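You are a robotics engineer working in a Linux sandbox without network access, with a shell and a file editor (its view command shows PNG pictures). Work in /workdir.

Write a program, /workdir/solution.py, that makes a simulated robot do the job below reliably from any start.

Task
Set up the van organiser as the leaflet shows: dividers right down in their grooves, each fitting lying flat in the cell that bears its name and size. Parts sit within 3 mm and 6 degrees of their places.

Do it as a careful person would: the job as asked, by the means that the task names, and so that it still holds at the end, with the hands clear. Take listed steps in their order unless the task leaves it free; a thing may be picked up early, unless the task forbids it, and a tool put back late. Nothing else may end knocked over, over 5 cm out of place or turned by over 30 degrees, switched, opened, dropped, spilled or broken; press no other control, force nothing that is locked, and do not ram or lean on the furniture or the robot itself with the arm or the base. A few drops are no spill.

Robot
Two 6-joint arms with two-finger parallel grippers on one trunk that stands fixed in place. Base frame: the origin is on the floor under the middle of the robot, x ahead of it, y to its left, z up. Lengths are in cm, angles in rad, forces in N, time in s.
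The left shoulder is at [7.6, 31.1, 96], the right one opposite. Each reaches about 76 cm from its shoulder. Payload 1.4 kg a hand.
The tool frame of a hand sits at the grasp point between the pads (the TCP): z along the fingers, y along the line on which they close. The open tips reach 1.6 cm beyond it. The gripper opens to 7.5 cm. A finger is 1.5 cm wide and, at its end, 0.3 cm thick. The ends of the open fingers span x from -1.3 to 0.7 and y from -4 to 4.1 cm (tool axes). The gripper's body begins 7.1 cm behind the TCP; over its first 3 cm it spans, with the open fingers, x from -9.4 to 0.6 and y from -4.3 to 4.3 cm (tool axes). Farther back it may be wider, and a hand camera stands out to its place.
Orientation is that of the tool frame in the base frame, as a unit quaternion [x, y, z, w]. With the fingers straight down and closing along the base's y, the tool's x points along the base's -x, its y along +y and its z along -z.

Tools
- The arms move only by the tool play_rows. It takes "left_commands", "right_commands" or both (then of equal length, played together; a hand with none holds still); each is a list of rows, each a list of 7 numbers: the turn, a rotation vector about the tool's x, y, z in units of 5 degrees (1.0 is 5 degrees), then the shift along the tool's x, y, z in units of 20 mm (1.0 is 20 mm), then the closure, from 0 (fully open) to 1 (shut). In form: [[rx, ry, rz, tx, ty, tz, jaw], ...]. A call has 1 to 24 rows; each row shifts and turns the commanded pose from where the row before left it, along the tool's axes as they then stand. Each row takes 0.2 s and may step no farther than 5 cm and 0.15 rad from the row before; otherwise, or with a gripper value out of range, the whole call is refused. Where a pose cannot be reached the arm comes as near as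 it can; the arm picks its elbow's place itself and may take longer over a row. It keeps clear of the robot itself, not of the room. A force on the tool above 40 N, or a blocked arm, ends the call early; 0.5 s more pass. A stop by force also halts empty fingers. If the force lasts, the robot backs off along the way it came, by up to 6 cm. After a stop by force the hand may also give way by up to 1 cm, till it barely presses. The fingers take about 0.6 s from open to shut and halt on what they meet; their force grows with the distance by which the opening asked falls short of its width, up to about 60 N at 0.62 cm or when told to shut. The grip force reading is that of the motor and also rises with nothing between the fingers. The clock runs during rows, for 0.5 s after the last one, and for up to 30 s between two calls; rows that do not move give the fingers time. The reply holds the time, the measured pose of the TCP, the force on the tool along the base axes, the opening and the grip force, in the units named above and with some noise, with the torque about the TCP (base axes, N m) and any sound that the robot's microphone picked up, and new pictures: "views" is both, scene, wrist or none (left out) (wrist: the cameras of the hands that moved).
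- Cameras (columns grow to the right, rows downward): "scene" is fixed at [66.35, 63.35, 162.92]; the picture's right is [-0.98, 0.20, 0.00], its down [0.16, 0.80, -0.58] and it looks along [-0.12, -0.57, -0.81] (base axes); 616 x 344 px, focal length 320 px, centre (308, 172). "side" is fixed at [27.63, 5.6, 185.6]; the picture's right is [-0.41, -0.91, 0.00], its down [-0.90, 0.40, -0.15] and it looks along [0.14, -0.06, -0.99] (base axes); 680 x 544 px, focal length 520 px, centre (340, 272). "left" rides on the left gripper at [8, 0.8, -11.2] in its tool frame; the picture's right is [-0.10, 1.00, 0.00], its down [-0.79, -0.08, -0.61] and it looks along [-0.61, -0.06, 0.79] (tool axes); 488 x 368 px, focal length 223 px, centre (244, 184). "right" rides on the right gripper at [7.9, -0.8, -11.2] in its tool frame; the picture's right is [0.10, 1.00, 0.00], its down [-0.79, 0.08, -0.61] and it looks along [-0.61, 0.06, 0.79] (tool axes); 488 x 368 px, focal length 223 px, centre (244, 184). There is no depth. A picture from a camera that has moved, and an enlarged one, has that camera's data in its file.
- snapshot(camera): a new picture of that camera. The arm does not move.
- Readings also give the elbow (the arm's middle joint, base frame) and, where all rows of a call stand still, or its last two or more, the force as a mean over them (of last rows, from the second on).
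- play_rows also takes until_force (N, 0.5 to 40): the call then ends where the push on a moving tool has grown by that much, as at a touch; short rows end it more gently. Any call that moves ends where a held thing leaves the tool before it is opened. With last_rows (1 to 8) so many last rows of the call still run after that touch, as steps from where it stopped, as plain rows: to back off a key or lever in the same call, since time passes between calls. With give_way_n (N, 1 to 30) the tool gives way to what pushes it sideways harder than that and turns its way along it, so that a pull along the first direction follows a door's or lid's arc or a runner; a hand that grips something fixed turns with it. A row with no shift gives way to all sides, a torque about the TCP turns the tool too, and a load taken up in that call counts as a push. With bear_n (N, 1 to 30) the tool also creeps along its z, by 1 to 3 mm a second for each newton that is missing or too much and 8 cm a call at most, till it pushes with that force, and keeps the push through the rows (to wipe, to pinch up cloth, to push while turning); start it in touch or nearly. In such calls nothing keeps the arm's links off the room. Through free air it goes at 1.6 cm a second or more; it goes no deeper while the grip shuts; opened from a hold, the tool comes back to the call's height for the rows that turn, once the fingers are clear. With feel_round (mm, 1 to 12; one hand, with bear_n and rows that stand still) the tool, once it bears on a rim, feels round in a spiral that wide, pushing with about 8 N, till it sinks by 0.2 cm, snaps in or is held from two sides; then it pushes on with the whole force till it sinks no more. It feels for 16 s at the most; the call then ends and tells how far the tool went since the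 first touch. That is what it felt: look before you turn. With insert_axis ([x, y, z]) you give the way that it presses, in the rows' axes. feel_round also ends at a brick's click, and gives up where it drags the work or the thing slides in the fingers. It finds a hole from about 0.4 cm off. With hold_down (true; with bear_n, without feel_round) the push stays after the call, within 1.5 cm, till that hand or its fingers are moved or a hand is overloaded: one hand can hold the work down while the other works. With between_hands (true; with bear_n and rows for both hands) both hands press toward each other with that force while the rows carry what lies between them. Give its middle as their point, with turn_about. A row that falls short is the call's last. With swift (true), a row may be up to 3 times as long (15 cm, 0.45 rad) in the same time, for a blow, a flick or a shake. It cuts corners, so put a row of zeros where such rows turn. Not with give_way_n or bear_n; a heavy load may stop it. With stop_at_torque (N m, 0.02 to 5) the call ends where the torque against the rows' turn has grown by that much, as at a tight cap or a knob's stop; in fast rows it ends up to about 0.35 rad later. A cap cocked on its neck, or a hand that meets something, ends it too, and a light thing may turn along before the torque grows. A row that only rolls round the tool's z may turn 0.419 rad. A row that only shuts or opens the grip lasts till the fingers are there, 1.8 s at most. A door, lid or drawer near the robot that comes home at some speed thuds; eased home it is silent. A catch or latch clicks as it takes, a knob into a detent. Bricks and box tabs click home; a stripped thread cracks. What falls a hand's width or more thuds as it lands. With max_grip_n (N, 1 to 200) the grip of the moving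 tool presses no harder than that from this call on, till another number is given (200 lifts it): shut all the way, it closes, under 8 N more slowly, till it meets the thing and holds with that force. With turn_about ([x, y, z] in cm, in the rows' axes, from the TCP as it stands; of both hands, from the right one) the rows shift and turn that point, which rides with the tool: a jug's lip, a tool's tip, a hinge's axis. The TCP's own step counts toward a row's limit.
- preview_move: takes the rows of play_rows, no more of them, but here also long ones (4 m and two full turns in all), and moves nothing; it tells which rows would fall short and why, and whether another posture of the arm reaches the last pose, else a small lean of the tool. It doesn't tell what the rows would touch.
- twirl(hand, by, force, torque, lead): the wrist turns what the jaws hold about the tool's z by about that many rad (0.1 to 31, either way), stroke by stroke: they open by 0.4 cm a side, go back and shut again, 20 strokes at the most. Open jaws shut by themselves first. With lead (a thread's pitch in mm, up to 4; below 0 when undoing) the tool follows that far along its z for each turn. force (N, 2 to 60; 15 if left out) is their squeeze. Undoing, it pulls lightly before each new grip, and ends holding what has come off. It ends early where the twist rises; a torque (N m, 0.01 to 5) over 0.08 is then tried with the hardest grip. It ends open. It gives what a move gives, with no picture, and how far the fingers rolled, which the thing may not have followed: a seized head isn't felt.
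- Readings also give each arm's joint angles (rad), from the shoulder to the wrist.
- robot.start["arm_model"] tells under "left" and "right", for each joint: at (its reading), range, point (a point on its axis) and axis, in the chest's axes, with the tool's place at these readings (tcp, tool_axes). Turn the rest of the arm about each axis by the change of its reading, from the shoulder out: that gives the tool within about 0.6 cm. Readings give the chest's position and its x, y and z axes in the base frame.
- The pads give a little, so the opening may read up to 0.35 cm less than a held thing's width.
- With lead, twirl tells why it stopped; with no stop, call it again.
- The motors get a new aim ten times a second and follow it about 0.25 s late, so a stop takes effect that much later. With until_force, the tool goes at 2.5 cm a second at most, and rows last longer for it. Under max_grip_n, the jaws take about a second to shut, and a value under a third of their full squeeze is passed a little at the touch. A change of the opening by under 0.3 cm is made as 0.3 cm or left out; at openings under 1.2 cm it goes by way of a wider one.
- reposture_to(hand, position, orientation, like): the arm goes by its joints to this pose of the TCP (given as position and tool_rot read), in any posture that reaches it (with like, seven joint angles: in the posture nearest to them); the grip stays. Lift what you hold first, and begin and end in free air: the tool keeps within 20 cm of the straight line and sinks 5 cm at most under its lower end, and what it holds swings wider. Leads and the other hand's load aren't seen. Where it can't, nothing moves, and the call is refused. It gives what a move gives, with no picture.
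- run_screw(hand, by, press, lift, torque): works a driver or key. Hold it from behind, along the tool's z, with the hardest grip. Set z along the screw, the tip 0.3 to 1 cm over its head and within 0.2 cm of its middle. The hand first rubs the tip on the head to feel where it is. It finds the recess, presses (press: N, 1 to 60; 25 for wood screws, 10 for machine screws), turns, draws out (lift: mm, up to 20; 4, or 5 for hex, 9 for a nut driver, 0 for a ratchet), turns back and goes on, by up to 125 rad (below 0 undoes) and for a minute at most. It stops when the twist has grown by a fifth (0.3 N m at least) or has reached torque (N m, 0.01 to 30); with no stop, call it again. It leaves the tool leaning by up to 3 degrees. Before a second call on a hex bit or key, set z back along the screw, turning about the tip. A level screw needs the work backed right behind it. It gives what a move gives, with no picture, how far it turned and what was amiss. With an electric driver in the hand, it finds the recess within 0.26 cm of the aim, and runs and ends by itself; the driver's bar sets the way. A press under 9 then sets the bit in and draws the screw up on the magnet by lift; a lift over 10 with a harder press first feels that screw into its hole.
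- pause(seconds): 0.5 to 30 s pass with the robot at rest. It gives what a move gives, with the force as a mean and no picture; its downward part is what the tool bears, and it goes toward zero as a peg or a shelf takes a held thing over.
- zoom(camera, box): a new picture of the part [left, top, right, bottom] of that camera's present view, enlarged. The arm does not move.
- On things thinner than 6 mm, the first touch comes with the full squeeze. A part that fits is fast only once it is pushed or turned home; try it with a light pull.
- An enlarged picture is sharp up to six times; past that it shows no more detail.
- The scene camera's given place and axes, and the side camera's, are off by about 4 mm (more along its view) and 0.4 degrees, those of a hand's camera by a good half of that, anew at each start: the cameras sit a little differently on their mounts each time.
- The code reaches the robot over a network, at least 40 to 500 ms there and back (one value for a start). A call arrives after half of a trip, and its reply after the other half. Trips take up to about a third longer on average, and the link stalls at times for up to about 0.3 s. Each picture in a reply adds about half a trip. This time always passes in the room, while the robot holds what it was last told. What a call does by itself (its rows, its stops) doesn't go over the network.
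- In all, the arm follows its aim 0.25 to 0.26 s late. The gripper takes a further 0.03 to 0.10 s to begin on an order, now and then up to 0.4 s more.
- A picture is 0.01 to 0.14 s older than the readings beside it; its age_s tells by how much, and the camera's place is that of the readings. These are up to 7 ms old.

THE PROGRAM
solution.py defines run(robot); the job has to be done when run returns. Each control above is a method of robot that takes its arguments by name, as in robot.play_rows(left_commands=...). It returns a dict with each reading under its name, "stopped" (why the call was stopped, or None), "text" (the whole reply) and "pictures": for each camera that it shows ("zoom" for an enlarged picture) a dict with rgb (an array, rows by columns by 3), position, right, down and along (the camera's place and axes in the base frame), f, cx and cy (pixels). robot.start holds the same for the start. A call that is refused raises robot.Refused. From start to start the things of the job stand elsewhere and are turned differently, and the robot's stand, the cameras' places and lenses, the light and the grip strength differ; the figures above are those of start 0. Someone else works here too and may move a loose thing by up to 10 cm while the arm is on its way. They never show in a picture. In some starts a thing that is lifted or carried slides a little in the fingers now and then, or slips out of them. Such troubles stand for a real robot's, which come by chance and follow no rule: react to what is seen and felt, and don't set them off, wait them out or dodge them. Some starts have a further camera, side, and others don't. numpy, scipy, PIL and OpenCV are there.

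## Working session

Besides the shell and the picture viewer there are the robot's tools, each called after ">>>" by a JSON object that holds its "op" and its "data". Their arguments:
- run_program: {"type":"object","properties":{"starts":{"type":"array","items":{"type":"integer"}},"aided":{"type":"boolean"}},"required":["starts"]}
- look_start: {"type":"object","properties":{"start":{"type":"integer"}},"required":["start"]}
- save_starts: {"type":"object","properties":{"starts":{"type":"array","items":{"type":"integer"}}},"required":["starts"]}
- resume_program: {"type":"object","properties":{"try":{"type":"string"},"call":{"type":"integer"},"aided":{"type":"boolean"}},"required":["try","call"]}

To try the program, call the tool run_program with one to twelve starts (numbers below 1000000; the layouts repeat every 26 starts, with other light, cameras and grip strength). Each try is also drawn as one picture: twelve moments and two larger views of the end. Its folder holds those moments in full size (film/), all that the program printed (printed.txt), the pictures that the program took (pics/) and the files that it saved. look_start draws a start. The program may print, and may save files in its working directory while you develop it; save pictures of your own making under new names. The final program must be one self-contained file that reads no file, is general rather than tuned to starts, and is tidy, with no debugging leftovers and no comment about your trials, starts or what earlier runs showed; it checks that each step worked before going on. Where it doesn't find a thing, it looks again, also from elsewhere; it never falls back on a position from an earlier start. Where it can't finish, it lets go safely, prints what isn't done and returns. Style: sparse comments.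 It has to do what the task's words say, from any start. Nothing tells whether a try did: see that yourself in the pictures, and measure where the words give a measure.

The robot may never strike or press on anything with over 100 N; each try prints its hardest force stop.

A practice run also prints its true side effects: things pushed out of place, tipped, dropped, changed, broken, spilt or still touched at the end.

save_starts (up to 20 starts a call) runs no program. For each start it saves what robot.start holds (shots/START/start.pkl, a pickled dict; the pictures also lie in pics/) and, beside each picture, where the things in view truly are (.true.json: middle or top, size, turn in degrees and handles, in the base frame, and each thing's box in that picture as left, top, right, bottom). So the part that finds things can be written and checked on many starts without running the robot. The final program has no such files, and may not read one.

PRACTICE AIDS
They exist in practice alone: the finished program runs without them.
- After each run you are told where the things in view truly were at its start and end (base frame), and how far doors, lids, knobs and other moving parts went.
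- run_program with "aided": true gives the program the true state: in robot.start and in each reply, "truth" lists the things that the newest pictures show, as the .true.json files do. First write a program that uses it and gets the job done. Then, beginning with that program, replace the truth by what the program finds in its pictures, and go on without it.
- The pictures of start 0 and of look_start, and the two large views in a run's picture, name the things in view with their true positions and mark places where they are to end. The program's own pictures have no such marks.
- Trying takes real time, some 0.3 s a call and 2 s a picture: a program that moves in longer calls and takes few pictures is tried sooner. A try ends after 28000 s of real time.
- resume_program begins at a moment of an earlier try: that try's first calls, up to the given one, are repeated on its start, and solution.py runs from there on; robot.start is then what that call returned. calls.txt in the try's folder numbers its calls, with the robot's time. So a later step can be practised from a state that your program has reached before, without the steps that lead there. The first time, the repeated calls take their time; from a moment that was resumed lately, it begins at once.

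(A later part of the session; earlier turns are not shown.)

```bash
cd /workdir; ls; wc -l src/*.py dev/*.py; cat src/a_base.py src/b_things.py
```

```text
dev
pics
runs
shots
solution.py
src
start0
view
   139 src/a_base.py
   275 src/b_things.py
   219 src/c_arm.py
   252 src/d_view.py
    17 src/dbgtool.py
   290 src/e_find.py
   132 src/f_plan.py
   198 src/g_look.py
   266 src/h_job.py
    17 dev/aik.py
    25 dev/ba.py
    29 dev/cal1.py
    14 dev/cal2.py
    24 dev/cal3.py
    12 dev/common.py
    14 dev/data.py
     8 dev/ed.py
    32 dev/h1.py
    50 dev/kin.py
    10 dev/mont.py
     5 dev/ns.py
    14 dev/prof.py
    31 dev/rig.py
    28 dev/t1.py
    17 dev/t10.py
    31 dev/t2.py
    11 dev/t3.py
    30 dev/t4.py
    10 dev/t5.py
    17 dev/t6.py
    14 dev/t7.py
    24 dev/t8.py
    14 dev/t9.py
    98 dev/trayfit0.py
    16 dev/vis0.py
    52 dev/wrap.py
  2435 total
"""Sets up the van organiser: six dividers, then the large and the small fittings.

All places are in the tray's frame: origin under its middle, x to the far row, y to the left, cm.
"""
import contextlib
import functools
import itertools

import cv2
import numpy as np
from scipy.ndimage import gaussian_filter, gaussian_filter1d
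from scipy.optimize import linear_sum_assignment
from scipy.spatial.transform import Rotation

rad = np.radians
norm = np.linalg.norm
EX, EY, EZ = np.eye(3)
DOWN = np.diag([-1.0, 1.0, -1.0])


class Trouble(Exception):
    """A step did not work."""


# ---------------------------------------------------------------- geometry

def rot(v):
    v = np.array(v, float)
    return Rotation.from_rotvec(v.reshape(-1, 3)).as_matrix().reshape(v.shape[:-1] + (3, 3))


def rotvec(R):
    return Rotation.from_matrix(np.array(R).reshape(-1, 3, 3)).as_rotvec().reshape(R.shape[:-2] + (3,))


def frame(R=np.eye(3), p=(0, 0, 0)):
    R, p = np.asarray(R, float), np.asarray(p, float)
    T = np.zeros(np.broadcast_shapes(R.shape[:-2], p.shape[:-1]) + (4, 4))
    T[..., :3, :3], T[..., :3, 3], T[..., 3, 3] = R, p, 1
    return T


def flat(x, y, z, yaw=0.0):
    return frame(rot(EZ * yaw), (x, y, z))


def inv(T):
    R = np.swapaxes(T[..., :3, :3], -1, -2)
    return frame(R, -(R @ T[..., :3, 3:])[..., 0])


def twist(v):
    return frame(rot(v[..., 3:]), v[..., :3])


def untwist(T):
    return np.concatenate([T[..., :3, 3], rotvec(T[..., :3, :3])], -1)


def moved(T, shift):
    return frame(T[..., :3, :3], T[..., :3, 3] + shift)


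def apply(T, points):
    return points @ np.swapaxes(T[..., :3, :3], -1, -2) + T[..., None, :3, 3]


def unit(v):
    return v / np.maximum(norm(v, axis=-1, keepdims=True), 1e-9)


def dot(a, b):
    return (a * b).sum(-1)


def between(A, B, t):
    """Poses on the straight way from A to B."""
    t = np.asarray(t, float)[..., None]
    turn = rotvec(A[:3, :3].T @ B[:3, :3])
    return frame(A[:3, :3] @ rot(t * turn), A[:3, 3] + t * (B[:3, 3] - A[:3, 3]))


def gap(A, B):
    """Distance and angle between poses."""
    d = untwist(inv(A) @ B)
    return norm(d[..., :3], axis=-1), norm(d[..., 3:], axis=-1)


def box_distance(points, box):
    d = np.maximum(box[0] - points, points - box[1])
    return norm(np.maximum(d, 0), axis=-1) + np.minimum(d.max(-1), 0)


# ---------------------------------------------------------------- the arm's links

UPPER, FORE, BEND, WRIST = 26.4, np.hypot(6, 24.5), np.arctan2(6, 24.5), 7.4
LIMITS = np.array([[-2.58, 3.01], [-1.53, 2.05], [0.42, 3.05], [-1.535, 1.535], [0.04, 3.1], [-2.059, 2.059]])


def radial(angle):
    c, s = np.cos(angle), np.sin(angle)
    return np.stack([c, s, 0 * c], -1), np.stack([-s, c, 0 * c], -1)


def forward(q, side):
    """Tool pose in the base frame; side is 1 for the left arm and -1 for the right."""
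    out, across = radial(-side * q[..., 0])
    _, q2, q3, q4, q5, q6 = np.moveaxis(q, -1, 0)[..., None]

    def link(angle):
        return out * np.sin(angle) + EZ * np.cos(angle)

    pitch = q2 + q3 + q4
    wrist = [6, 30 * side, 96] + 2 * out + UPPER * link(q2) + FORE * link(q2 + q3 - BEND) + WRIST * link(pitch)
    z = link(pitch) * np.sin(q5) - side * np.cos(q5) * across
    x = link(pitch + np.pi / 2)
    x = x * np.cos(q6) - side * np.cross(z, x) * np.sin(q6)
    return frame(np.stack([x, np.cross(z, x), z], -1), wrist + 16.63 * z + 4.4 * x)


def inverse(T, side):
    x, z = T[..., :3, 0], T[..., :3, 2]
    wrist = T[..., :3, 3] - 16.63 * z - 4.4 * x - [6, 30 * side, 96]
    yaw = np.arctan2(wrist[..., 1], wrist[..., 0])
    out, across = radial(yaw)
    pitch = np.arctan2(dot(z, out), z[..., 2]) % (2 * np.pi)
    r = dot(wrist, out) - 2 - WRIST * np.sin(pitch)
    h = wrist[..., 2] - WRIST * np.cos(pitch)
    elbow = np.arccos(np.clip((r * r + h * h - UPPER ** 2 - FORE ** 2) / (2 * UPPER * FORE), -1, 1))
    q2 = np.arctan2(r, h) - np.arctan2(FORE * np.sin(elbow), UPPER + FORE * np.cos(elbow))
    x0 = out * np.cos(pitch)[..., None] - EZ * np.sin(pitch)[..., None]
    q5 = np.arccos(np.clip(-side * dot(z, across), -1, 1))
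    q6 = -side * np.arctan2(dot(np.cross(x0, x), z), dot(x0, x))
    return np.stack([-side * yaw, q2, elbow + BEND, pitch - q2 - elbow - BEND, q5, q6], -1)


def joint_room(q):
    return np.minimum(q - LIMITS[:, 0], LIMITS[:, 1] - q).min(-1)

from a_base import *  #DEV

# ---------------------------------------------------------------- the things and the hand

HALF_X, HALF_Y, RIM, FLOOR, ROW = 10.24, 18.28, 3.98, 0.4, 5.05
WALLS = np.array([[[-10.25, -18.3, 0], [-9.95, 18.3, 4]], [[9.95, -18.3, 0], [10.25, 18.3, 4]],
                  [[-0.15, -18.3, 0], [0.15, 18.3, 4]],
                  [[-10.25, 18, 0], [10.25, 18.3, 4]], [[-10.25, -18.3, 0], [10.25, -18, 4]]])
BOARD = np.array([[-17, -42.5, -9], [15, 42.5, 0]])
TABLE = np.array([[-21.3, -56, -9], [60, 90, -1.2]])
BENCH = np.array([[-21.3, -56], [45, 50]])
NEIGHBOURS = np.array([[5.5, 47.5, -2], [60, 90, 5]])
RACK_X, RACK_Y = -8.5, 23 + 3.4 * np.arange(6)
RAILS = np.array([[[RACK_X - 3, y + d - 0.25, -1], [RACK_X + 3, y + d + 0.25, 1.2]] for y in RACK_Y for d in (-0.4, 0.4)])
TRAY_HEIGHT = 73.2

# Cells of the far row as y and half width of the printed outline; the near row is its mirror image.
CELLS = {'cross': (12, 5.26), 'tee': (1.5, 3.775), 'elbow': (-7.5, 3.775), 'coupling': (-15, 2.312)}
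GROOVES, SPARE_GROOVES = {1: (-12, -3, 6), -1: (-6, 3, 12)}, (9, 6, 0, -3, -9)

# A finger in the tool's frame, level by level: z, least x, most x, thickness.
FINGER = np.array([[1.6, -0.6, 0.65, 0.3], [0.75, -1.3, 0.7, 0.4], [-0.3, -2.1, 0.75, 0.55], [-1.5, -3.3, 0.8, 0.85],
                   [-2.9, -4.6, 0.85, 1.4], [-4.2, -6.3, 0.9, 2.05], [-5.3, -9.6, 0.95, 2.5], [-6.8, -9.6, 1.0, 2.5]])
HAND_BOXES = [(-2.1, 0.75, 0.55, -0.3, 1.6), (-4.6, 0.85, 1.4, -2.9, -0.3), (-9.6, 1.0, 2.5, -7, -2.9)]
BODY_BOXES = [[[-9.8, -4.8, -25], [1, 4.8, -6.6]], [[1, -2.2, -13.4], [9.6, 2.2, -10]]]
PLAY = 0.8  # the least by which the fingers open wider than a part


def finger_corners(width, side):
    return np.array([[[x, side * (width / 2 + y), z] for x in (x0, x1) for y in (0, thick)]
                     for z, x0, x1, thick in FINGER])


def shut_hand():
    """Balls that fill the hand, as x, y, z, radius and the side of the finger that they belong to."""
    balls = [(8.1, 0, -11.5, 1.4, 0), (5.5, 0, -12, 1.0, 0), (3.7, 0, -12, 1.0, 0), (1.5, 0, -12, 1.4, 0)]
    balls += [(-4.4, 0, z, r, 0) for z, r in ((-10.5, 3.4), (-13.5, 3.6), (-17, 4.2), (-21, 4.5))]
    balls += [(x, y, -7.7, 1.3, 0) for x in np.linspace(-8.5, -0.3, 5) for y in np.linspace(-3.5, 3.5, 4)]
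    for z in (1.45, 0.95, 0.4, -0.2, -0.8, -1.5, -2.2, -2.9, -3.7, -4.6, -5.6):
        x0, x1, thick = (np.interp(-z, -FINGER[:, 0], FINGER[:, k]) for k in (1, 2, 3))
        for x in np.linspace(x0 + thick / 2, x1 - thick / 2, int((x1 - x0) / (0.3 + 0.6 * thick)) + 1):
            balls += [(x, side * thick / 2, z, thick / 2, side) for side in (1, -1)]
    return np.array(balls)


SHUT_HAND = shut_hand()


def hand_balls(width, side=0):
    balls = SHUT_HAND[:, :4] + np.multiply.outer(np.minimum(width, 7.5) / 2, np.outer(SHUT_HAND[:, 4], (0, 1, 0, 0)))
    balls[..., 0, 1] = 0.8 * side
    return balls


class Solid:
    """A box, or a cylinder along its x."""

    def __init__(self, pose, half, cylinder=False):
        self.pose, self.half, self.cylinder = pose, np.array(half, float), cylinder
        self.bounds = pose[:3, 3] + np.outer((-1, 1), np.abs(pose[:3, :3]) @ self.half)

    @staticmethod
    def upright(box):
        box = np.array(box, float)
        return Solid(frame(p=box.mean(0)), (box[1] - box[0]) / 2)

    def placed(self, T):
        return Solid(T @ self.pose, self.half, self.cylinder)

    def distance(self, points):
        d = np.abs((points - self.pose[:3, 3]) @ self.pose[:3, :3])
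        d = np.c_[d[:, 0], np.hypot(d[:, 1], d[:, 2])] - self.half[:2] if self.cylinder else d - self.half
        return norm(np.maximum(d, 0), axis=1) + np.minimum(d.max(1), 0)

    def outline(self):
        """Points whose hull is the solid."""
        if self.cylinder:
            a = np.arange(16) * np.pi / 8
            points = np.c_[np.repeat([-1, 1], 16), np.tile(np.cos(a), 2), np.tile(np.sin(a), 2)]
        else:
            points = np.array(list(itertools.product((-1, 1), repeat=3)))
        return apply(self.pose, points * self.half)


def clearance(solids, poses, balls, enough=2.0):
    """The least distance between the solids and the balls, for each pose of the balls."""
    points = apply(poses, balls[..., :3])
    shape = points.shape[:2]
    points, radius = points.reshape(-1, 3), np.broadcast_to(balls[..., 3], shape).ravel()
    least = np.full(len(points), enough)
    low, high = (points - (radius + enough)[:, None]).T.copy(), (points + (radius + enough)[:, None]).T.copy()
    span = low.min(1, initial=np.inf), high.max(1, initial=-np.inf)
    for solid in solids:
        (x0, y0, _), (x1, y1, top) = solid.bounds
        if (solid.bounds[1] > span[0]).all() and (solid.bounds[0] < span[1]).all():
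            near = np.nonzero((low[2] < top) & (low[0] < x1) & (high[0] > x0) & (low[1] < y1) & (high[1] > y0))[0]
            least[near] = np.minimum(least[near], solid.distance(points[near]) - radius[near])
    return least.reshape(shape).min(1)


def ray_meets(solids, points, way, steps):
    probes = (points[:, None] + steps[:, None] * way[:, None]).reshape(-1, 3)
    return np.min([s.distance(probes) for s in solids], 0).reshape(len(points), len(steps)).min(1) < -0.02


class Grasps:
    """Poses of the tool on a part, the way out of each, the width held and a cost."""

    def __init__(self, pose, away, width, cost):
        self.pose, self.away, self.width, self.cost = pose, away, width, cost

    def __getitem__(self, i):
        return Grasps(self.pose[i], self.away[i], self.width[i], self.cost[i])


def tool_turn(yaw, pitch, roll=0.0):
    return rot(np.multiply.outer(roll, EX)) @ rot(np.multiply.outer(yaw, EZ)) @ rot(np.multiply.outer(pitch, -EY)) @ DOWN


def grid(*axes):
    return np.array(list(itertools.product(*axes)), float).T


class Fitting:
    """A press fitting. Its origin is where its arms meet; they lie in its xy plane."""

    ARMS = {'cross': (0, 90, 180, 270), 'tee': (0, 90, 270), 'elbow': (0, 270), 'coupling': (0, 180)}
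    RING = {'cross': 2.285, 'tee': 2.085, 'elbow': 2.04, 'coupling': 1.135}  # how far out a sleeve's dark line lies

    def __init__(self, kind, size):
        self.kind, self.size, self.name = kind, size, f'{kind} {size}'
        self.radius, self.waist, length = (1.298, 1.13, 1.667) if size == 22 else (0.965, 0.85, 1.512)
        self.ring = self.RING[kind]
        self.sleeve = self.ring - 0.66, self.ring + length
        self.reach = self.sleeve[1] + 0.15
        self.arms = rot(np.outer(rad(self.ARMS[kind]), EZ))
        tips = self.arms[:, :, 0] * self.reach
        self.middle = (np.maximum(tips.max(0), self.radius) + np.minimum(tips.min(0), -self.radius)) / 2
        self.balls = np.array([[*(s * arm[:, 0]), self.radius + 0.1] for arm in self.arms
                               for s in np.linspace(0.3, self.reach - 0.6, 4)])
        self.points = np.array([arm @ (s, y * self.waist, z * self.waist) for arm in self.arms
                                for s in np.linspace(0.6, self.reach - 0.2, 5) for y, z in ((1, 0), (0, 1), (-1, 0), (0, -1))])
        self.turns = frame(self.arms if kind == 'cross' else self.arms[:1])
        if kind == 'coupling':
            self.turns = frame(np.array([arm @ rot(EX * a) for arm in self.arms for a in rad((0, -14, 14, -28, 28))]))
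        row = 1 if size == 22 else -1
        self.target = moved(flat(row * ROW, row * CELLS[kind][0], FLOOR + self.radius), -self.middle)
        self.pose, self.failed = None, []
        self.grasps = self.sample_grasps()

    def solids(self, pose):
        solids = []
        for arm in self.arms:
            start = 0.3 if self.kind == 'elbow' else 0
            for a, b, r in ((self.sleeve[0] - 0.12, self.sleeve[1], self.radius), (start, self.reach, self.waist)):
                solids.append(Solid(pose @ frame(arm, arm[:, 0] * (a + b) / 2), ((b - a) / 2, r, r), True))
        if self.kind == 'elbow':
            solids.append(Solid(pose @ flat(0.25, -0.25, 0, rad(45)), (0.6, self.waist, self.waist), True))
        return solids

    def edges(self, pose, eye):
        """Visible edge points, with direction, outward side and kind: 0 outline, 1 step, 2 dark line."""
        rows = []
        (inner, outer), r = self.sleeve, self.radius
        for arm in pose[:3, :3] @ self.arms:
            axis, origin = arm[:, 0], pose[:3, 3]
            across = (eye - origin) - dot(eye - origin, axis) * axis
            front, side = unit(across), unit(np.cross(axis, across))
            limb = np.arccos(min(0.9, r / norm(across)))
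            for s, a in itertools.product(np.linspace(inner + 0.25, outer - 0.15, 8), (limb, -limb)):
                n = front * np.cos(a) + side * np.sin(a)
                rows.append(np.r_[origin + s * axis + r * n, axis, n, 0])
            open_end = dot(eye - origin - outer * axis, axis) > 0
            for a in np.linspace(-np.pi, np.pi, 30, endpoint=False):
                n, along = front * np.cos(a) + side * np.sin(a), side * np.cos(a) - front * np.sin(a)
                facing = abs(a) < limb
                if facing or open_end:
                    rows.append(np.r_[origin + outer * axis + r * n, along, axis + 0.3 * n * (not facing), facing and open_end])
                if abs(a) < limb - 0.3:
                    rows.append(np.r_[origin + self.ring * axis + r * n, along, axis, 2])
        rows = np.array(rows)
        solids, way = self.solids(pose), unit(eye - rows[:, :3])
        hidden = ray_meets(solids, rows[:, :3], way, np.arange(0.3, 8, 0.4))
        backed = ray_meets(solids, rows[:, :3] + 0.2 * rows[:, 6:9], -way, np.arange(-0.4, 8, 0.4))
        rows[(rows[:, 9] == 0) & backed, 9] = 1
        rows = rows[~hidden]
        return rows[:, :3], rows[:, 3:6], rows[:, 6:9], rows[:, 9]

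    @staticmethod
    def colour(view):
        return view.grey

    def upright(self, pose):
        """The same place, by the fitting's symmetry with its z pointing up."""
        if self.kind != 'coupling':
            axis = unit(np.array([1.0, -(self.kind == 'elbow'), 0]))
            return pose @ frame(rot(axis * np.pi * (pose[2, 2] < 0)))
        x, y = pose[:3, 0], unit(np.cross(EZ, pose[:3, 0]))
        return frame(np.c_[x, y, np.cross(x, y)], pose[:3, 3])

    def sample_grasps(self, count=9000):
        """Across a sleeve or, for some, along an arm from its end to the end or the back opposite."""
        rng = np.random.default_rng(0)
        pitch, roll = rad(rng.uniform(-35, 78, count)), rad(rng.normal(0, 14, count)).clip(-0.62, 0.62)
        back, depth = rng.uniform(0.55, 1.9, count), rng.uniform(0.2, 0.8, count)
        k = rng.integers(len(self.arms), size=count)
        arms = self.arms[k]
        point = arms[:, :, 0] * (self.reach - back)[:, None]
        width = np.full(count, 2 * self.radius)
        cost = 5 * roll ** 2 + 3 * (back - 1.3) ** 2
        if self.kind != 'cross':
            end = rng.random(count) < 0.25
            along = self.arms[k * (self.kind == 'elbow')][end, :, 0]
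            behind = self.reach if self.kind == 'coupling' else self.waist
            point[end], width[end] = along * (self.reach - behind) / 2, self.reach + behind
            if self.kind == 'elbow':
                point[end] += 0.5 * self.arms[1 - k[end], :, 0]
            arms[end] = self.arms[k * (self.kind == 'elbow')][end] @ rot(EZ * np.pi / 2)
            roll[end] *= 0.35
            cost[end] = 2.5 + 1.5 * (self.kind == 'elbow') + 50 * roll[end] ** 2
        R = arms @ tool_turn(np.pi * rng.integers(2, size=count), pitch, roll)
        away = (arms @ rot(np.outer(roll, EX)))[:, :, 2]
        tips = point - away * (depth - 0.5 * np.abs(np.sin(pitch)))[:, None]
        pose = frame(R, tips - 1.5 * R[:, :, 2])
        lever = norm(point - self.arms[:, :, 0].mean(0) * self.reach * 0.55, axis=1)
        room = clearance(self.solids(np.eye(4)), pose, hand_balls(width + PLAY))
        cost += (pitch - 0.1) ** 2 + 0.15 * lever + 6 * (depth - 0.65) ** 2 + 2 * np.exp(-np.maximum(room, 0) / 0.12)
        return Grasps(pose, away, width, cost)[room > 0.08]


class Divider:
    """A plate along its x, upright when its z is."""

    HALF = np.array([4.85, 0.1, 1.8])
    name, kind = 'divider', 'divider'
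    middle = np.zeros(3)
    turns = frame(rot([[0, 0, 0], [0, 0, np.pi]]))
    balls = np.array([[x, 0, z, 0.5] for x in np.linspace(-4.5, 4.5, 9) for z in (-1.4, 0, 1.4)])
    points = grid(np.linspace(-4.65, 4.65, 10), [0], np.linspace(-1.6, 1.6, 4)).T

    def __init__(self, target):
        self.pose, self.target, self.failed = None, target, []
        flip, pitch, x = grid((0, np.pi), rad(np.arange(-10, 51, 4)), np.arange(-3, 3.1, 1))
        R = tool_turn(flip, pitch)
        tip = np.c_[x, 0 * x, 0 * x + self.HALF[2] - 1.25]
        cost = (pitch - 0.15) ** 2 + 0.06 * x ** 2
        self.grasps = Grasps(frame(R, tip - 1.6 * R[:, :, 2]), np.tile(EZ, (len(x), 1)), 0 * x + 0.2, cost)

    def solids(self, pose):
        return [Solid(pose, self.HALF)]

    def edges(self, pose, eye):
        """Points of the outline (kind 0) and of the corners between lit faces (1), with direction and outward side."""
        rows, local = [], apply(inv(pose), eye[None])[0]
        for k, a, b in itertools.product(range(3), (1, -1), (1, -1)):
            along, u, v = np.roll(np.eye(3), -k, 0) * [[1], [a], [b]]
            facing = [local @ n > abs(n) @ self.HALF for n in (u, v)]
            if any(facing) and (k == 1 or not all(facing)):
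                for s in np.linspace(-0.9, 0.9, (12, 8, 6)[k]) * (0.5 if k == 1 else 1):
                    rows.append(np.r_[(s * along + u + v) * self.HALF, along, u + v * (not all(facing)), all(facing)])
        rows, R = np.array(rows), pose[:3, :3]
        return apply(pose, rows[:, :3]), rows[:, 3:6] @ R.T, rows[:, 6:9] @ R.T, rows[:, 9]

    @staticmethod
    def colour(view):
        return view.yellow

    @staticmethod
    def upright(pose):
        return pose @ frame(rot(EX * np.pi * (pose[2, 2] < 0)))


def groove(row, y):
    return flat(row * ROW, y, FLOOR + Divider.HALF[2])
```

```bash
cd /workdir; cat src/c_arm.py src/d_view.py
```

```text
from b_things import *  #DEV

# ---------------------------------------------------------------- one arm

class Calibration:
    """Where the tool truly is for given joint readings, learnt from pictures of the tray."""

    # Base in the tray's frame, camera mount, joint zeros, backlash, sag.
    SPREAD = np.r_[[1.5] * 3, rad([0.4, 0.4, 3]), [0.25] * 3, [rad(0.25)] * 3,
                   [rad(2.5)] * 6, [rad(0.06)] * 6, [rad(0.4)] * 3]
    USUAL = np.r_[np.zeros(18), rad([-0.15, -0.07, -0.01, -0.08, -0.17, -0.13, 0.1, 0.15, 0.4])]

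    def __init__(self, side, base, mount):
        self.side, self.base0, self.mount0 = side, base, mount
        self.params = self.USUAL
        self.sights = []
        self.local = None

    @property
    def mount(self):
        return self.mount0 @ twist(self.params[6:12])

    @staticmethod
    def offsets(p, q, lean):
        a = np.sin(np.cumsum(q[..., 1:4], -1) - [0, BEND, 0]) * [0.7, 0.6, 0.3]
        load = np.cumsum(a[..., ::-1], -1)[..., ::-1] - [1.0, 0.7, 0.1]
        return p[..., 12:18] + p[..., 18:24] * lean + (p[..., 24:27] * load) @ np.eye(6)[1:4]

    def offset(self, q, lean):
        d = self.offsets(self.params, q, lean)
        if self.local:
            d = d + self.local[1] * np.exp(-dot(q - self.local[0], q - self.local[0]) / 0.2)[..., None]
        return d

    def tool(self, q, lean=0):
        return self.base0 @ twist(self.params[:6]) @ forward(q + self.offset(q, lean), self.side)

    def joints(self, T, lean=0):
        q = inverse(inv(self.base0 @ twist(self.params[:6])) @ T, self.side)
        return q - self.offset(q - self.params[12:18], lean)

    def cameras(self, p, q, lean):
        tool = forward(q + self.offsets(p, q, lean), self.side)
        return self.base0 @ twist(p[..., :6]) @ tool @ self.mount0 @ twist(p[..., 6:12])

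    def learn(self, q, lean, camera, covariance):
        self.sights.append((q, lean, camera, covariance))
        q, lean, camera, covariance = map(np.array, zip(*self.sights))
        steps = np.r_[np.zeros((1, len(self.SPREAD))), np.diag(self.SPREAD) * 1e-3]
        weight = np.ones(len(q))
        for _ in range(3):
            miss = untwist(inv(camera) @ self.cameras((self.params + steps)[:, None], q, lean))
            J = np.moveaxis(miss[1:] - miss[0], 0, -1) * 1e3
            play = J[..., 12:18] / self.SPREAD[12:18] * rad(0.12)
            trust = np.linalg.inv(covariance + play @ np.swapaxes(play, 1, 2))
            W = trust * weight[:, None, None]
            H = np.einsum('nia,nij,njb->ab', J, W, J, optimize=True) + np.eye(len(self.SPREAD))
            step = -np.linalg.solve(H, np.einsum('nia,nij,nj->a', J, W, miss[0]) + (self.params - self.USUAL) / self.SPREAD)
            self.params = self.params + step * self.SPREAD
            rest = miss[0] + J @ step
            weight = 1 / (1 + np.einsum('ni,nij,nj->n', rest, trust, rest) / 30)
        pull = trust[-1] @ rest[-1]
        self.local = q[-1], -rad(0.12) * play[-1].T @ pull
        return pull


class Arm:
    """Moves in joint space and leads each joint by as much as its friction holds it back."""

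    def __init__(self, robot, name, base):
        self.robot, self.name = robot, name
        self.side = 1 if name == 'left' else -1
        self.closure = 0.0
        self.load, self.grip, self.held_width = None, None, 0.0
        self.lag = rad([[-0.3, -2.1, -0.9, -1.3, -1.1, -0.9], [0.3, 1.4, 0.9, 1.15, 1.1, 0.9]])
        self.lean = np.zeros(6)
        self.q = None
        self.read(robot.start)
        self.home, self.aim = self.q, self.q
        mount = inv(forward(self.q, self.side)) @ camera_pose(robot.start['pictures'][name])
        self.model = Calibration(self.side, base, mount)

    def read(self, reply):
        R = Rotation.from_quat(reply[self.name + '_tool_rot']).as_matrix()
        q = inverse(frame(R, reply[self.name + '_position']), self.side)
        if self.q is not None:
            self.lean = np.clip(self.lean + (q - self.q) / rad(0.25), -1, 1)
        self.q, self.width, self.reply = q, reply[self.name + '_gripper_width'], reply

    @property
    def tool(self):
        return self.model.tool(self.q, self.lean)

    @property
    def shoulder(self):
        return apply(self.model.base0, np.array([[6, 30 * self.side, 96]]))[0]

    @property
    def holding(self):
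        return self.load is not None and self.width > 0.5 * self.held_width

    def solids(self):
        """The hand and the forearm."""
        tool, half = self.tool, self.width / 2
        boxes = [[[x0, -half - y, z0], [x1, half + y, z1]] for x0, x1, y, z0, z1 in HAND_BOXES]
        wrist = apply(tool, np.array([[-4.4, 0, -16.6]]))[0]
        elbow = apply(self.model.base0, np.array([self.reply[self.name + '_elbow']]))[0]
        x = unit(elbow - wrist)
        y = unit(np.cross(EZ, x))
        forearm = Solid(frame(np.c_[x, y, np.cross(x, y)], (wrist + elbow) / 2), (norm(elbow - wrist) / 2, 6, 6), True)
        return [forearm] + [Solid.upright(box).placed(tool) for box in (*boxes, *BODY_BOXES)]

    def joints(self, T):
        return self.model.joints(T, self.lean)

    def take(self, part, grip):
        self.load, self.grip, self.held_width = part, grip, self.width
        self.carry()

    def carry(self):
        if self.load:
            self.load.pose = self.tool @ self.grip

    def send(self, aims, rest=1, **options):
        """Plays rows through the given joint aims."""
        rows, marks, pose = [], [], forward(self.aim, self.side)
        for aim in np.clip(np.reshape(aims, (-1, 6)), LIMITS[:, 0] + 0.004, LIMITS[:, 1] - 0.004):
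            far, turn = gap(pose, forward(aim, self.side))
            count = int(max(far / 4.2, turn / 0.13)) + 1
            marks += list(np.linspace(self.aim, aim, count + 1)[1:])
            for goal in forward(np.array(marks[-count:]), self.side):
                d = untwist(inv(pose) @ goal)
                rows.append([*map(float, np.r_[np.degrees(d[3:]) / 5, d[:3] / 2]), self.closure])
                pose = goal
            self.aim = aim
        rows += [[0.0] * 6 + [self.closure]] * rest
        for i in range(0, len(rows), 24):
            reply = self.robot.play_rows(**{self.name + '_commands': rows[i:i + 24]}, **options)
            self.read(reply)
            self.carry()
            if reply['stopped'] or any('out of reach' in key for key in reply):
                dbg('STOP', self.name, reply['stopped'], reply['text'])  #DBG
                self.aim = self.q
                raise Trouble('the arm was stopped')
            if self.load and not self.holding:
                dbg('LOST', self.name, reply['text'])  #DBG
                self.aim = marks[i + 23] if i + 24 < len(marks) else self.aim
                raise Trouble(f'the {self.load.name} has slipped out')

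    def follow(self, path, free=True, **options):
        """Goes through the joint readings in path, one to a row."""
        path = np.vstack([self.q, path])
        middle, half = self.lag.mean(0), (self.lag[1] - self.lag[0]) / 2
        push = np.clip((self.aim - self.q - middle) / half, -1, 1)
        aims = []
        for a, b in zip(path, path[1:]):
            new = np.clip(push + (b - a) / rad(0.06), -1, 1)
            if not aims and np.abs(new - push).max() > 0.5:
                aims.append(a + middle + half * np.clip(new, np.minimum(push, -0.7), np.maximum(push, 0.7)))
            push = new
            aims.append(b + middle + half * push)
        self.send(aims, **options)
        if free:
            lag = self.aim - self.q
            for k, sign in enumerate((-1, 1)):
                went = (sign * (self.q - path[0]) > rad(0.4)) & (sign * push > 0.99)
                self.lag[k] += 0.4 * went * np.clip(lag - self.lag[k], -rad(1), rad(1))

    def line(self, goal, step=1.0, **options):
        start = self.tool
        far, turn = gap(start, goal)
        count = int(max(far, turn * 20) / step) + 1
        self.follow(self.joints(between(start, goal, np.arange(1, count + 1) / count)), **options)

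    def swing(self, q, **options):
        far, turn = gap(forward(self.q, self.side), forward(q, self.side))
        count = int(max(far / 2.6, turn / 0.09, np.abs(q - self.q).max() / 0.1)) + 3
        t = (1 - np.cos(np.pi * np.arange(1, count + 1) / count)) / 2
        self.follow(self.q + t[:, None] * (q - self.q), **options)

    def open_to(self, width, rest=2, **options):
        self.closure = float(np.clip(1 - width / 7.5, 0, 1))
        self.send([], rest, **options)

    def nudge(self, goal, point, slack):
        """One small correction of the tool's point towards goal, by as few joints as will do.

        slack is the error that does not matter: along x, y, z and about them. Returns the error that was left.
        """
        poses = self.model.tool(self.q + np.r_[np.zeros((1, 6)), np.eye(6) * 1e-4], self.lean)
        miss = np.c_[apply(goal, point[None]) - apply(poses, point[None])[:, 0],
                     rotvec(goal[:3, :3] @ np.swapaxes(poses[:, :3, :3], 1, 2))] / slack
        if np.abs(miss[0]).max() < 1:
            return True
        J = (miss[0] - miss[1:]).T / 1e-4
        sets = np.array(list(itertools.product((0, 1), repeat=6))[1:])
        A = J * sets[:, None]
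        At = np.swapaxes(A, 1, 2)
        dq = np.linalg.solve(At @ A + np.eye(6) * 100, (At @ miss[0])[..., None])[..., 0]
        scatter = ((J * rad(0.17)) ** 2).sum(0)
        cost = ((miss[0] - dq @ J.T) ** 2).sum(1) + sets @ (0.6 * scatter + 0.03)
        cost += 1e3 * (joint_room(self.q + dq) < 0.005)
        best = cost.argmin()
        dq, used = dq[best], sets[best] > 0
        band = self.lag.mean(0) + np.outer([-0.4, 0.4], self.lag[1] - self.lag[0])
        lag = np.where(used, dq + np.where(dq > 0, self.lag[1], self.lag[0]), np.clip(self.aim - self.q, *band))
        stuck = used & (np.sign(dq) * (self.aim - self.q - lag) > -rad(0.1))
        lag = np.where(stuck, self.aim - self.q + np.sign(dq) * rad(0.12), lag)
        self.send([self.q + lag], 0)
        return False

    def settle(self, goal, point=np.zeros(3), slack=(0.1, 0.1, 0.15, 0.03, 0.03, 0.02), tries=10):
        return any(self.nudge(goal, point, np.array(slack)) for _ in range(tries))


def camera_pose(picture):
    U, _, V = np.linalg.svd(np.c_[picture['right'], picture['down'], picture['along']])
    return frame(U @ V, picture['position'])

from c_arm import *  #DEV

# ---------------------------------------------------------------- pictures

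def sample(image, uv):
    """Interpolated values of an image at any array of pixel places."""
    places = (np.clip(uv, -9, 9000).reshape(-1, 2) - 0.5).astype(np.float32)
    padded = np.r_[places, np.zeros((1000 - len(places) % 1000, 2), np.float32)].reshape(-1, 1000, 2)
    values = cv2.remap(image, padded, None, cv2.INTER_LINEAR, borderMode=cv2.BORDER_REPLICATE)
    return values.reshape(-1, *image.shape[2:])[:len(places)].reshape(uv.shape[:-1] + image.shape[2:])


def paint(mask, uv, value=1):
    hull = cv2.convexHull(np.round(np.clip(uv - 0.5, -4000, 4000) * 8).astype(np.int32))
    cv2.fillConvexPoly(mask, hull, value, shift=3)


class View:
    """A picture, the pose of its camera and the pixels that the robot's own hand covers."""

    def __init__(self, picture, pose, mount=None, width=0.0, tray=np.eye(4)):
        self.rgb = picture['rgb'].astype(np.float32)
        self.f, self.centre = picture['f'], np.array([picture['cx'], picture['cy']])
        self.size = np.array(self.rgb.shape[1::-1])
        self.pose, self.mount, self.tray = pose, mount, tray
        self.covered = np.zeros(self.rgb.shape[:2], np.float32)
        if mount is not None:
            for side in (1, -1):
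                corners = finger_corners(width, side)
                for part in zip(corners, corners[1:]):
                    paint(self.covered, self.project(np.vstack(part), mount))
            body = np.array(list(itertools.product((-10, 1.6), (-5.5, 5.5), (-6.6, -9))))
            paint(self.covered, self.project(body, mount))
            self.covered[int(max(0, self.centre[1] + 0.42 * self.f)):] = 1
            grow = int(self.f * 0.015) * 2 + 1
            self.covered = cv2.dilate(self.covered, np.ones((grow, grow)))

    @property
    def eye(self):
        return self.pose[:3, 3]

    def project(self, points, pose=None):
        local = apply(inv(self.pose if pose is None else pose), points)
        return local[..., :2] / np.maximum(local[..., 2:], 0.5) * self.f + self.centre

    def shows(self, points, border=3):
        uv = self.project(points)
        inside = ((uv > border) & (uv < self.size - border)).all(-1) & ((points - self.eye) @ self.pose[:3, 2] > 2)
        return inside & (sample(self.covered, uv) < 0.1)

    def rays(self):
        u, v = np.meshgrid(*[(np.arange(n) + 0.5 - c) / self.f for n, c in zip(self.size, self.centre)])
        return np.stack([u, v, 0 * u + 1], -1) @ self.pose[:3, :3].T

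    def ground(self, z):
        """Where each pixel's ray meets the level z."""
        return self.eye[:2] + self.rays[..., :2] * (z - self.eye[2]) / np.minimum(self.rays[..., 2:], -1e-3)

    def tint(self):
        """Log of red and of blue over green."""
        level = np.log(cv2.GaussianBlur(self.rgb, (0, 0), max(0.6, self.f / 600)) + 2)
        return level[..., ::2] - level[..., 1:2]

    def grounds(self):
        """For wood, table and tray: how far each pixel lies outside it, and its tint there in this light."""
        top, foot, rim = self.ground(0), self.ground(TABLE[1, 2]), self.ground(RIM)
        outer = np.outer((-1, 1), (HALF_X, HALF_Y))
        tray = np.minimum(*[box_distance((xy - self.tray[:2, 3]) @ self.tray[:2, :2], outer) for xy in (top, rim)])
        board = np.minimum(box_distance(top, BOARD[:, :2]), box_distance(foot, BOARD[:, :2]))
        outside = np.maximum(board, -tray), np.maximum(-board, box_distance(foot, BENCH)), tray
        few = np.s_[2::4, 2::4]
        tint, behind = self.tint[few], (foot[few][..., 0] > 16) & (np.abs(foot[few][..., 1]) < 36)
        zones = [(d[few] < -0.4) & (self.covered[few] < 0.1) for d in outside]
        usual = np.array([[0.16, -0.29], [-0.1, -0.14], [-0.19, 0.24]])
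        pure = [tint[zone & ~behind & (norm(tint - c, axis=-1) < 0.16)] for zone, c in zip(zones, usual)]
        share = np.array([len(p) / behind.size for p in pure])
        found = np.array([np.median(p, 0) if len(p) else c for p, c in zip(pure, usual)])
        cast = (share * [1, 1, 0.2]) @ (found - usual) / (share @ [1, 1, 0.2] + 0.005)
        blur = 0.4 * self.f / self.eye[2]
        tints = []
        for zone, c, near in zip(zones, np.where(share[:, None] > 0.04, found, usual + cast), (0.06, 0.045, 0.12)):
            local = c
            for _ in range(4):
                w = np.float32(zone & (norm(tint - local, axis=-1) < near))[..., None]
                total = cv2.GaussianBlur(np.dstack([w * tint, w]), (0, 0), blur)
                wide = ((w * tint).sum((0, 1)) + 30 * c) / (w.sum() + 30)
                local = (total[..., :2] + 0.02 * wide) / (total[..., 2:] + 0.02)
            tints.append(cv2.resize(np.float32(local), tuple(map(int, self.size))))
        return outside, tints

    def grey(self):
        """From 1 where a pixel is grey to -1 where it is the ground that should be there; 0 where that is unknown."""
        outside, (wood, green, blue) = self.grounds
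        unlike = [((self.tint - wood) @ [-0.4, 0.92] - 0.06) / 0.04,
                  ((self.tint - green) @ [0.93, 0.36] - 0.045) / 0.03,
                  ((self.tint - blue) @ [0.5, -0.87] - 0.17) / 0.08]
        grey = np.min([np.where(d < 0.5, u, 1) for d, u in zip(outside, unlike)], 0)
        grey = np.minimum(grey, (self.tint[..., 1] - wood[..., 1] + 0.15) / 0.05).clip(-1, 1)
        known = (box_distance(self.ground(TABLE[1, 2]), BENCH) < -0.3) & (self.covered < 0.1)
        return np.float32(grey * known)

    def yellow(self):
        """From 1 where a pixel has the dividers' colour to -1 where it hasn't; 0 where the hand covers it."""
        yellow = np.minimum(-0.75 - self.tint[..., 1], self.tint[..., 0] - 0.05) / 0.1
        return np.float32(yellow.clip(-1, 1) * (self.covered < 0.1))

    def blueness(self):
        rgb = cv2.GaussianBlur(self.rgb, (0, 0), 0.7)
        blue = rgb[..., 2] - rgb[..., 0] > 0.2 * rgb[..., 2] + 3
        return 2 * cv2.morphologyEx(blue.astype(np.float32), cv2.MORPH_CLOSE, np.ones((3, 3))) - 1


def hidden_by(solids, points, eye, margin=0.04):
    """Whether the box round any of the solids hides each point."""
    if not solids:
        return np.zeros(len(points), bool)
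    back, half = inv(np.array([s.pose for s in solids])), np.array([s.half for s in solids])[:, None] + margin
    start = apply(back, points)
    way = apply(back, eye[None]) - start
    way = np.where(np.abs(way) < 1e-9, 1e-9, way)
    a, b = (-half - start) / way, (half - start) / way
    enter, leave = np.minimum(a, b).max(-1), np.maximum(a, b).min(-1)
    return ((leave > enter) & (leave > 0) & (enter < 1)).any(0)


def profiles(image, uv, normal, steps, length=1.5):
    """Pixel values along each normal, averaged along the edge."""
    along = normal[:, ::-1] * [1, -1]
    return sample(image, uv[:, None, None] + steps[:, None, None] * normal[:, None, None]
                  + np.linspace(-length, length, 4)[:, None] * along[:, None, None]).mean(2)


def best_peak(response, gate, steps, reach):
    """The place and the strength of the best peak near the middle of each row."""
    inner = response[:, 1:-1]
    peaks = (inner >= response[:, :-2]) & (inner > response[:, 2:])
    score = np.where(peaks, gate[:, 1:-1], 0) * np.exp(-0.5 * (steps[1:-1] / reach) ** 2)
    i, k = np.arange(len(score)), score.argmax(1) + 1
    a, b, c = response[i, k - 1], response[i, k], response[i, k + 1]
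    return steps[k] + (steps[1] - steps[0]) * np.clip((a - c) / (2 * (a - 2 * b + c) - 1e-9), -1, 1), score.max(1)


# ---------------------------------------------------------------- the tray in a picture

def tray_lines():
    """Points on the printed outlines (kind 0), the rim (1) and the foot (2), with direction and outward side."""
    rows = []

    def add(a, b, kind, out=(0, 0, 0)):
        a, b = np.array(a, float), np.array(b, float)
        count = int(norm(b - a) / (0.5 if kind else 0.35))
        rows.extend(np.r_[a + (b - a) * (i + 0.5) / count, unit(b - a), out, kind] for i in range(count))

    for row, (y, half), s in itertools.product((1, -1), CELLS.values(), (1, -1)):
        x, y, z = row * ROW, row * y, FLOOR + 0.02
        add((x + s * 3.974, y - half + 0.35, z), (x + s * 3.974, y + half - 0.35, z), 0)
        add((x - 3.62, y + s * half, z), (x + 3.62, y + s * half, z), 0)
    for s, (z, kind) in itertools.product((1, -1), ((RIM - 0.015, 1), (0.04, 2))):
        add((s * HALF_X, -HALF_Y, z), (s * HALF_X, HALF_Y, z), kind, (s, 0, 0))
        add((-HALF_X, s * HALF_Y, z), (HALF_X, s * HALF_Y, z), kind, (0, s, 0))
    rows = np.array(rows)
    return rows[:, :3], rows[:, 3:6], rows[:, 6:9], rows[:, 9]


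TRAY_POINTS, TRAY_ALONG, TRAY_OUT, TRAY_KIND = tray_lines()


def tray_outline(eye):
    facing = dot(unit(eye - TRAY_POINTS), TRAY_OUT)
    return ((TRAY_KIND == 1) & (facing < -0.02)) | ((TRAY_KIND == 2) & (facing > 0.02))


def rough_tray(views):
    """The blue rectangle in views posed in the base frame: the tray's pose and how well it matched."""
    x, y = np.meshgrid(np.arange(10, 100, 0.5), np.arange(-65, 65, 0.5), indexing='ij')
    points = np.stack([x, y, 0 * x + TRAY_HEIGHT + RIM / 2], -1)
    seen = [v.shows(points) * (1 if v.mount is None else 0.3) for v in views]
    blue = sum(w * sample(v.blueness(), v.project(points)) for v, w in zip(views, seen)) / (sum(seen) + 0.1)
    best = (-1, None)
    for yaw in rad(np.arange(-30, 31, 2)):
        u, v = np.meshgrid(*[np.arange(-28, 28.1, 0.5)] * 2, indexing='ij')
        out = box_distance(np.stack([u, v], -1) @ rot(EZ * yaw)[:2, :2], np.outer((-1, 1), (HALF_X, HALF_Y)))
        kernel = np.where(out < 0, 1.0, -1.0 * (out < 5))
        match = cv2.filter2D(blue, -1, kernel / np.abs(kernel).sum(), borderType=cv2.BORDER_CONSTANT)
        i = np.unravel_index(match.argmax(), match.shape)
        if match[i] > best[0]:
            best = match[i], flat(x[i], y[i], TRAY_HEIGHT, yaw)
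    return best[1], best[0]


def search_tray(view, rng):
    """Moves the view's pose, by some centimetres and degrees, till the tray's outline fits roughly."""
    blue = cv2.GaussianBlur(view.blueness() * (1 - view.covered), (0, 0), 2)
    blue[[0, -1]], blue[:, [0, -1]] = 0, 0
    edge = tray_outline(view.eye)
    points = np.r_[(TRAY_POINTS - 0.7 * TRAY_OUT)[edge], (TRAY_POINTS + 0.7 * TRAY_OUT)[edge]]
    sign = np.repeat([1, -1], edge.sum())
    spread = np.r_[1.2, 1.2, 1.0, 0.07, 0.07, 0.07]
    mean, covariance = np.zeros(6), np.diag(spread ** 2)
    for _ in range(10):
        guesses = rng.multivariate_normal(mean, covariance, 1000)
        score = sample(blue, view.project(points, view.pose @ twist(guesses))) @ sign
        elite = guesses[np.argsort(1.5 * dot(guesses, guesses / spread ** 2) - score)[:80]]
        mean, covariance = elite.mean(0), np.cov(elite.T) * 1.4
    view.pose = view.pose @ twist(mean)


def fit_tray(view, solids, reaches=(7, 4, 2, 2)):
    """Refines the view's pose on the tray's lines. Returns its covariance, or None if the lines are not there."""
    bright = view.rgb @ np.float32([0.7, 0.3, 0])
    warm = view.rgb @ np.float32([1, 0, -1])
    start = view.pose
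    for reach in reaches:
        use = np.where(TRAY_KIND == 0, ~hidden_by(solids, TRAY_POINTS, view.eye, 0.15), tray_outline(view.eye))
        use &= view.shows(TRAY_POINTS, 4)
        if use.sum() < 40:
            break
        points, printed = TRAY_POINTS[use], TRAY_KIND[use] == 0
        uv = view.project(points)
        normal = unit(view.project(points + 0.01 * TRAY_ALONG[use]) - uv)[:, ::-1] * [-1, 1]
        normal *= np.where(dot(view.project(points + 0.01 * TRAY_OUT[use]) - uv, normal) < 0, -1, 1)[:, None]
        w = int(max(3, round(0.24 * view.f / np.median(norm(points - view.eye, axis=1)))))
        steps = np.arange(-2 * reach - w - 1, 2 * reach + w + 2) * 0.5
        a = gaussian_filter1d(profiles(bright, uv, normal, steps), w / 3)
        b = gaussian_filter1d(profiles(warm, uv, normal, steps), 1.2)
        rise = b[:, w + 2:len(steps) - w + 2] - b[:, w - 2:len(steps) - w - 2]
        line = a[:, w:-w] - (a[:, :-2 * w] + a[:, 2 * w:]) / 2
        gate = a[:, w:-w] - np.maximum(a[:, :-2 * w], a[:, 2 * w:])
        shift, strength = best_peak(np.where(printed[:, None], line, rise), np.where(printed[:, None], gate, rise),
                                    steps[w:-w], reach)
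        found = uv + shift[:, None] * normal
        for _ in range(4):
            local = apply(inv(view.pose), points)
            miss = dot(found - view.project(points), normal)
            g = view.f / local[:, 2:] * np.c_[normal, -dot(normal, local[:, :2]) / local[:, 2]]
            J = np.c_[-g, np.cross(g, local)]
            weight = (strength > 8) * np.where(printed, 1, 0.5) / (1 + (miss / (0.2 * reach)) ** 2) ** 2
            H = J.T @ (J * weight[:, None]) + np.diag([1, 1, 1, 300, 300, 300])
            view.pose = view.pose @ twist(np.linalg.solve(H, J.T @ (weight * miss)))
    else:
        good = (strength > 8) & (np.abs(miss) < 0.5)
        view.quality = np.array([good[printed].sum(), printed.sum(), good.sum(), len(good)])  #DBG
        if good[printed].sum() > max(30, 0.5 * printed.sum()):
            return np.linalg.inv(H) * weight.sum() / 30 * 0.2 ** 2 + np.diag([0.01] * 3 + [0.0005] * 3) ** 2
    view.pose = start
    return None
```

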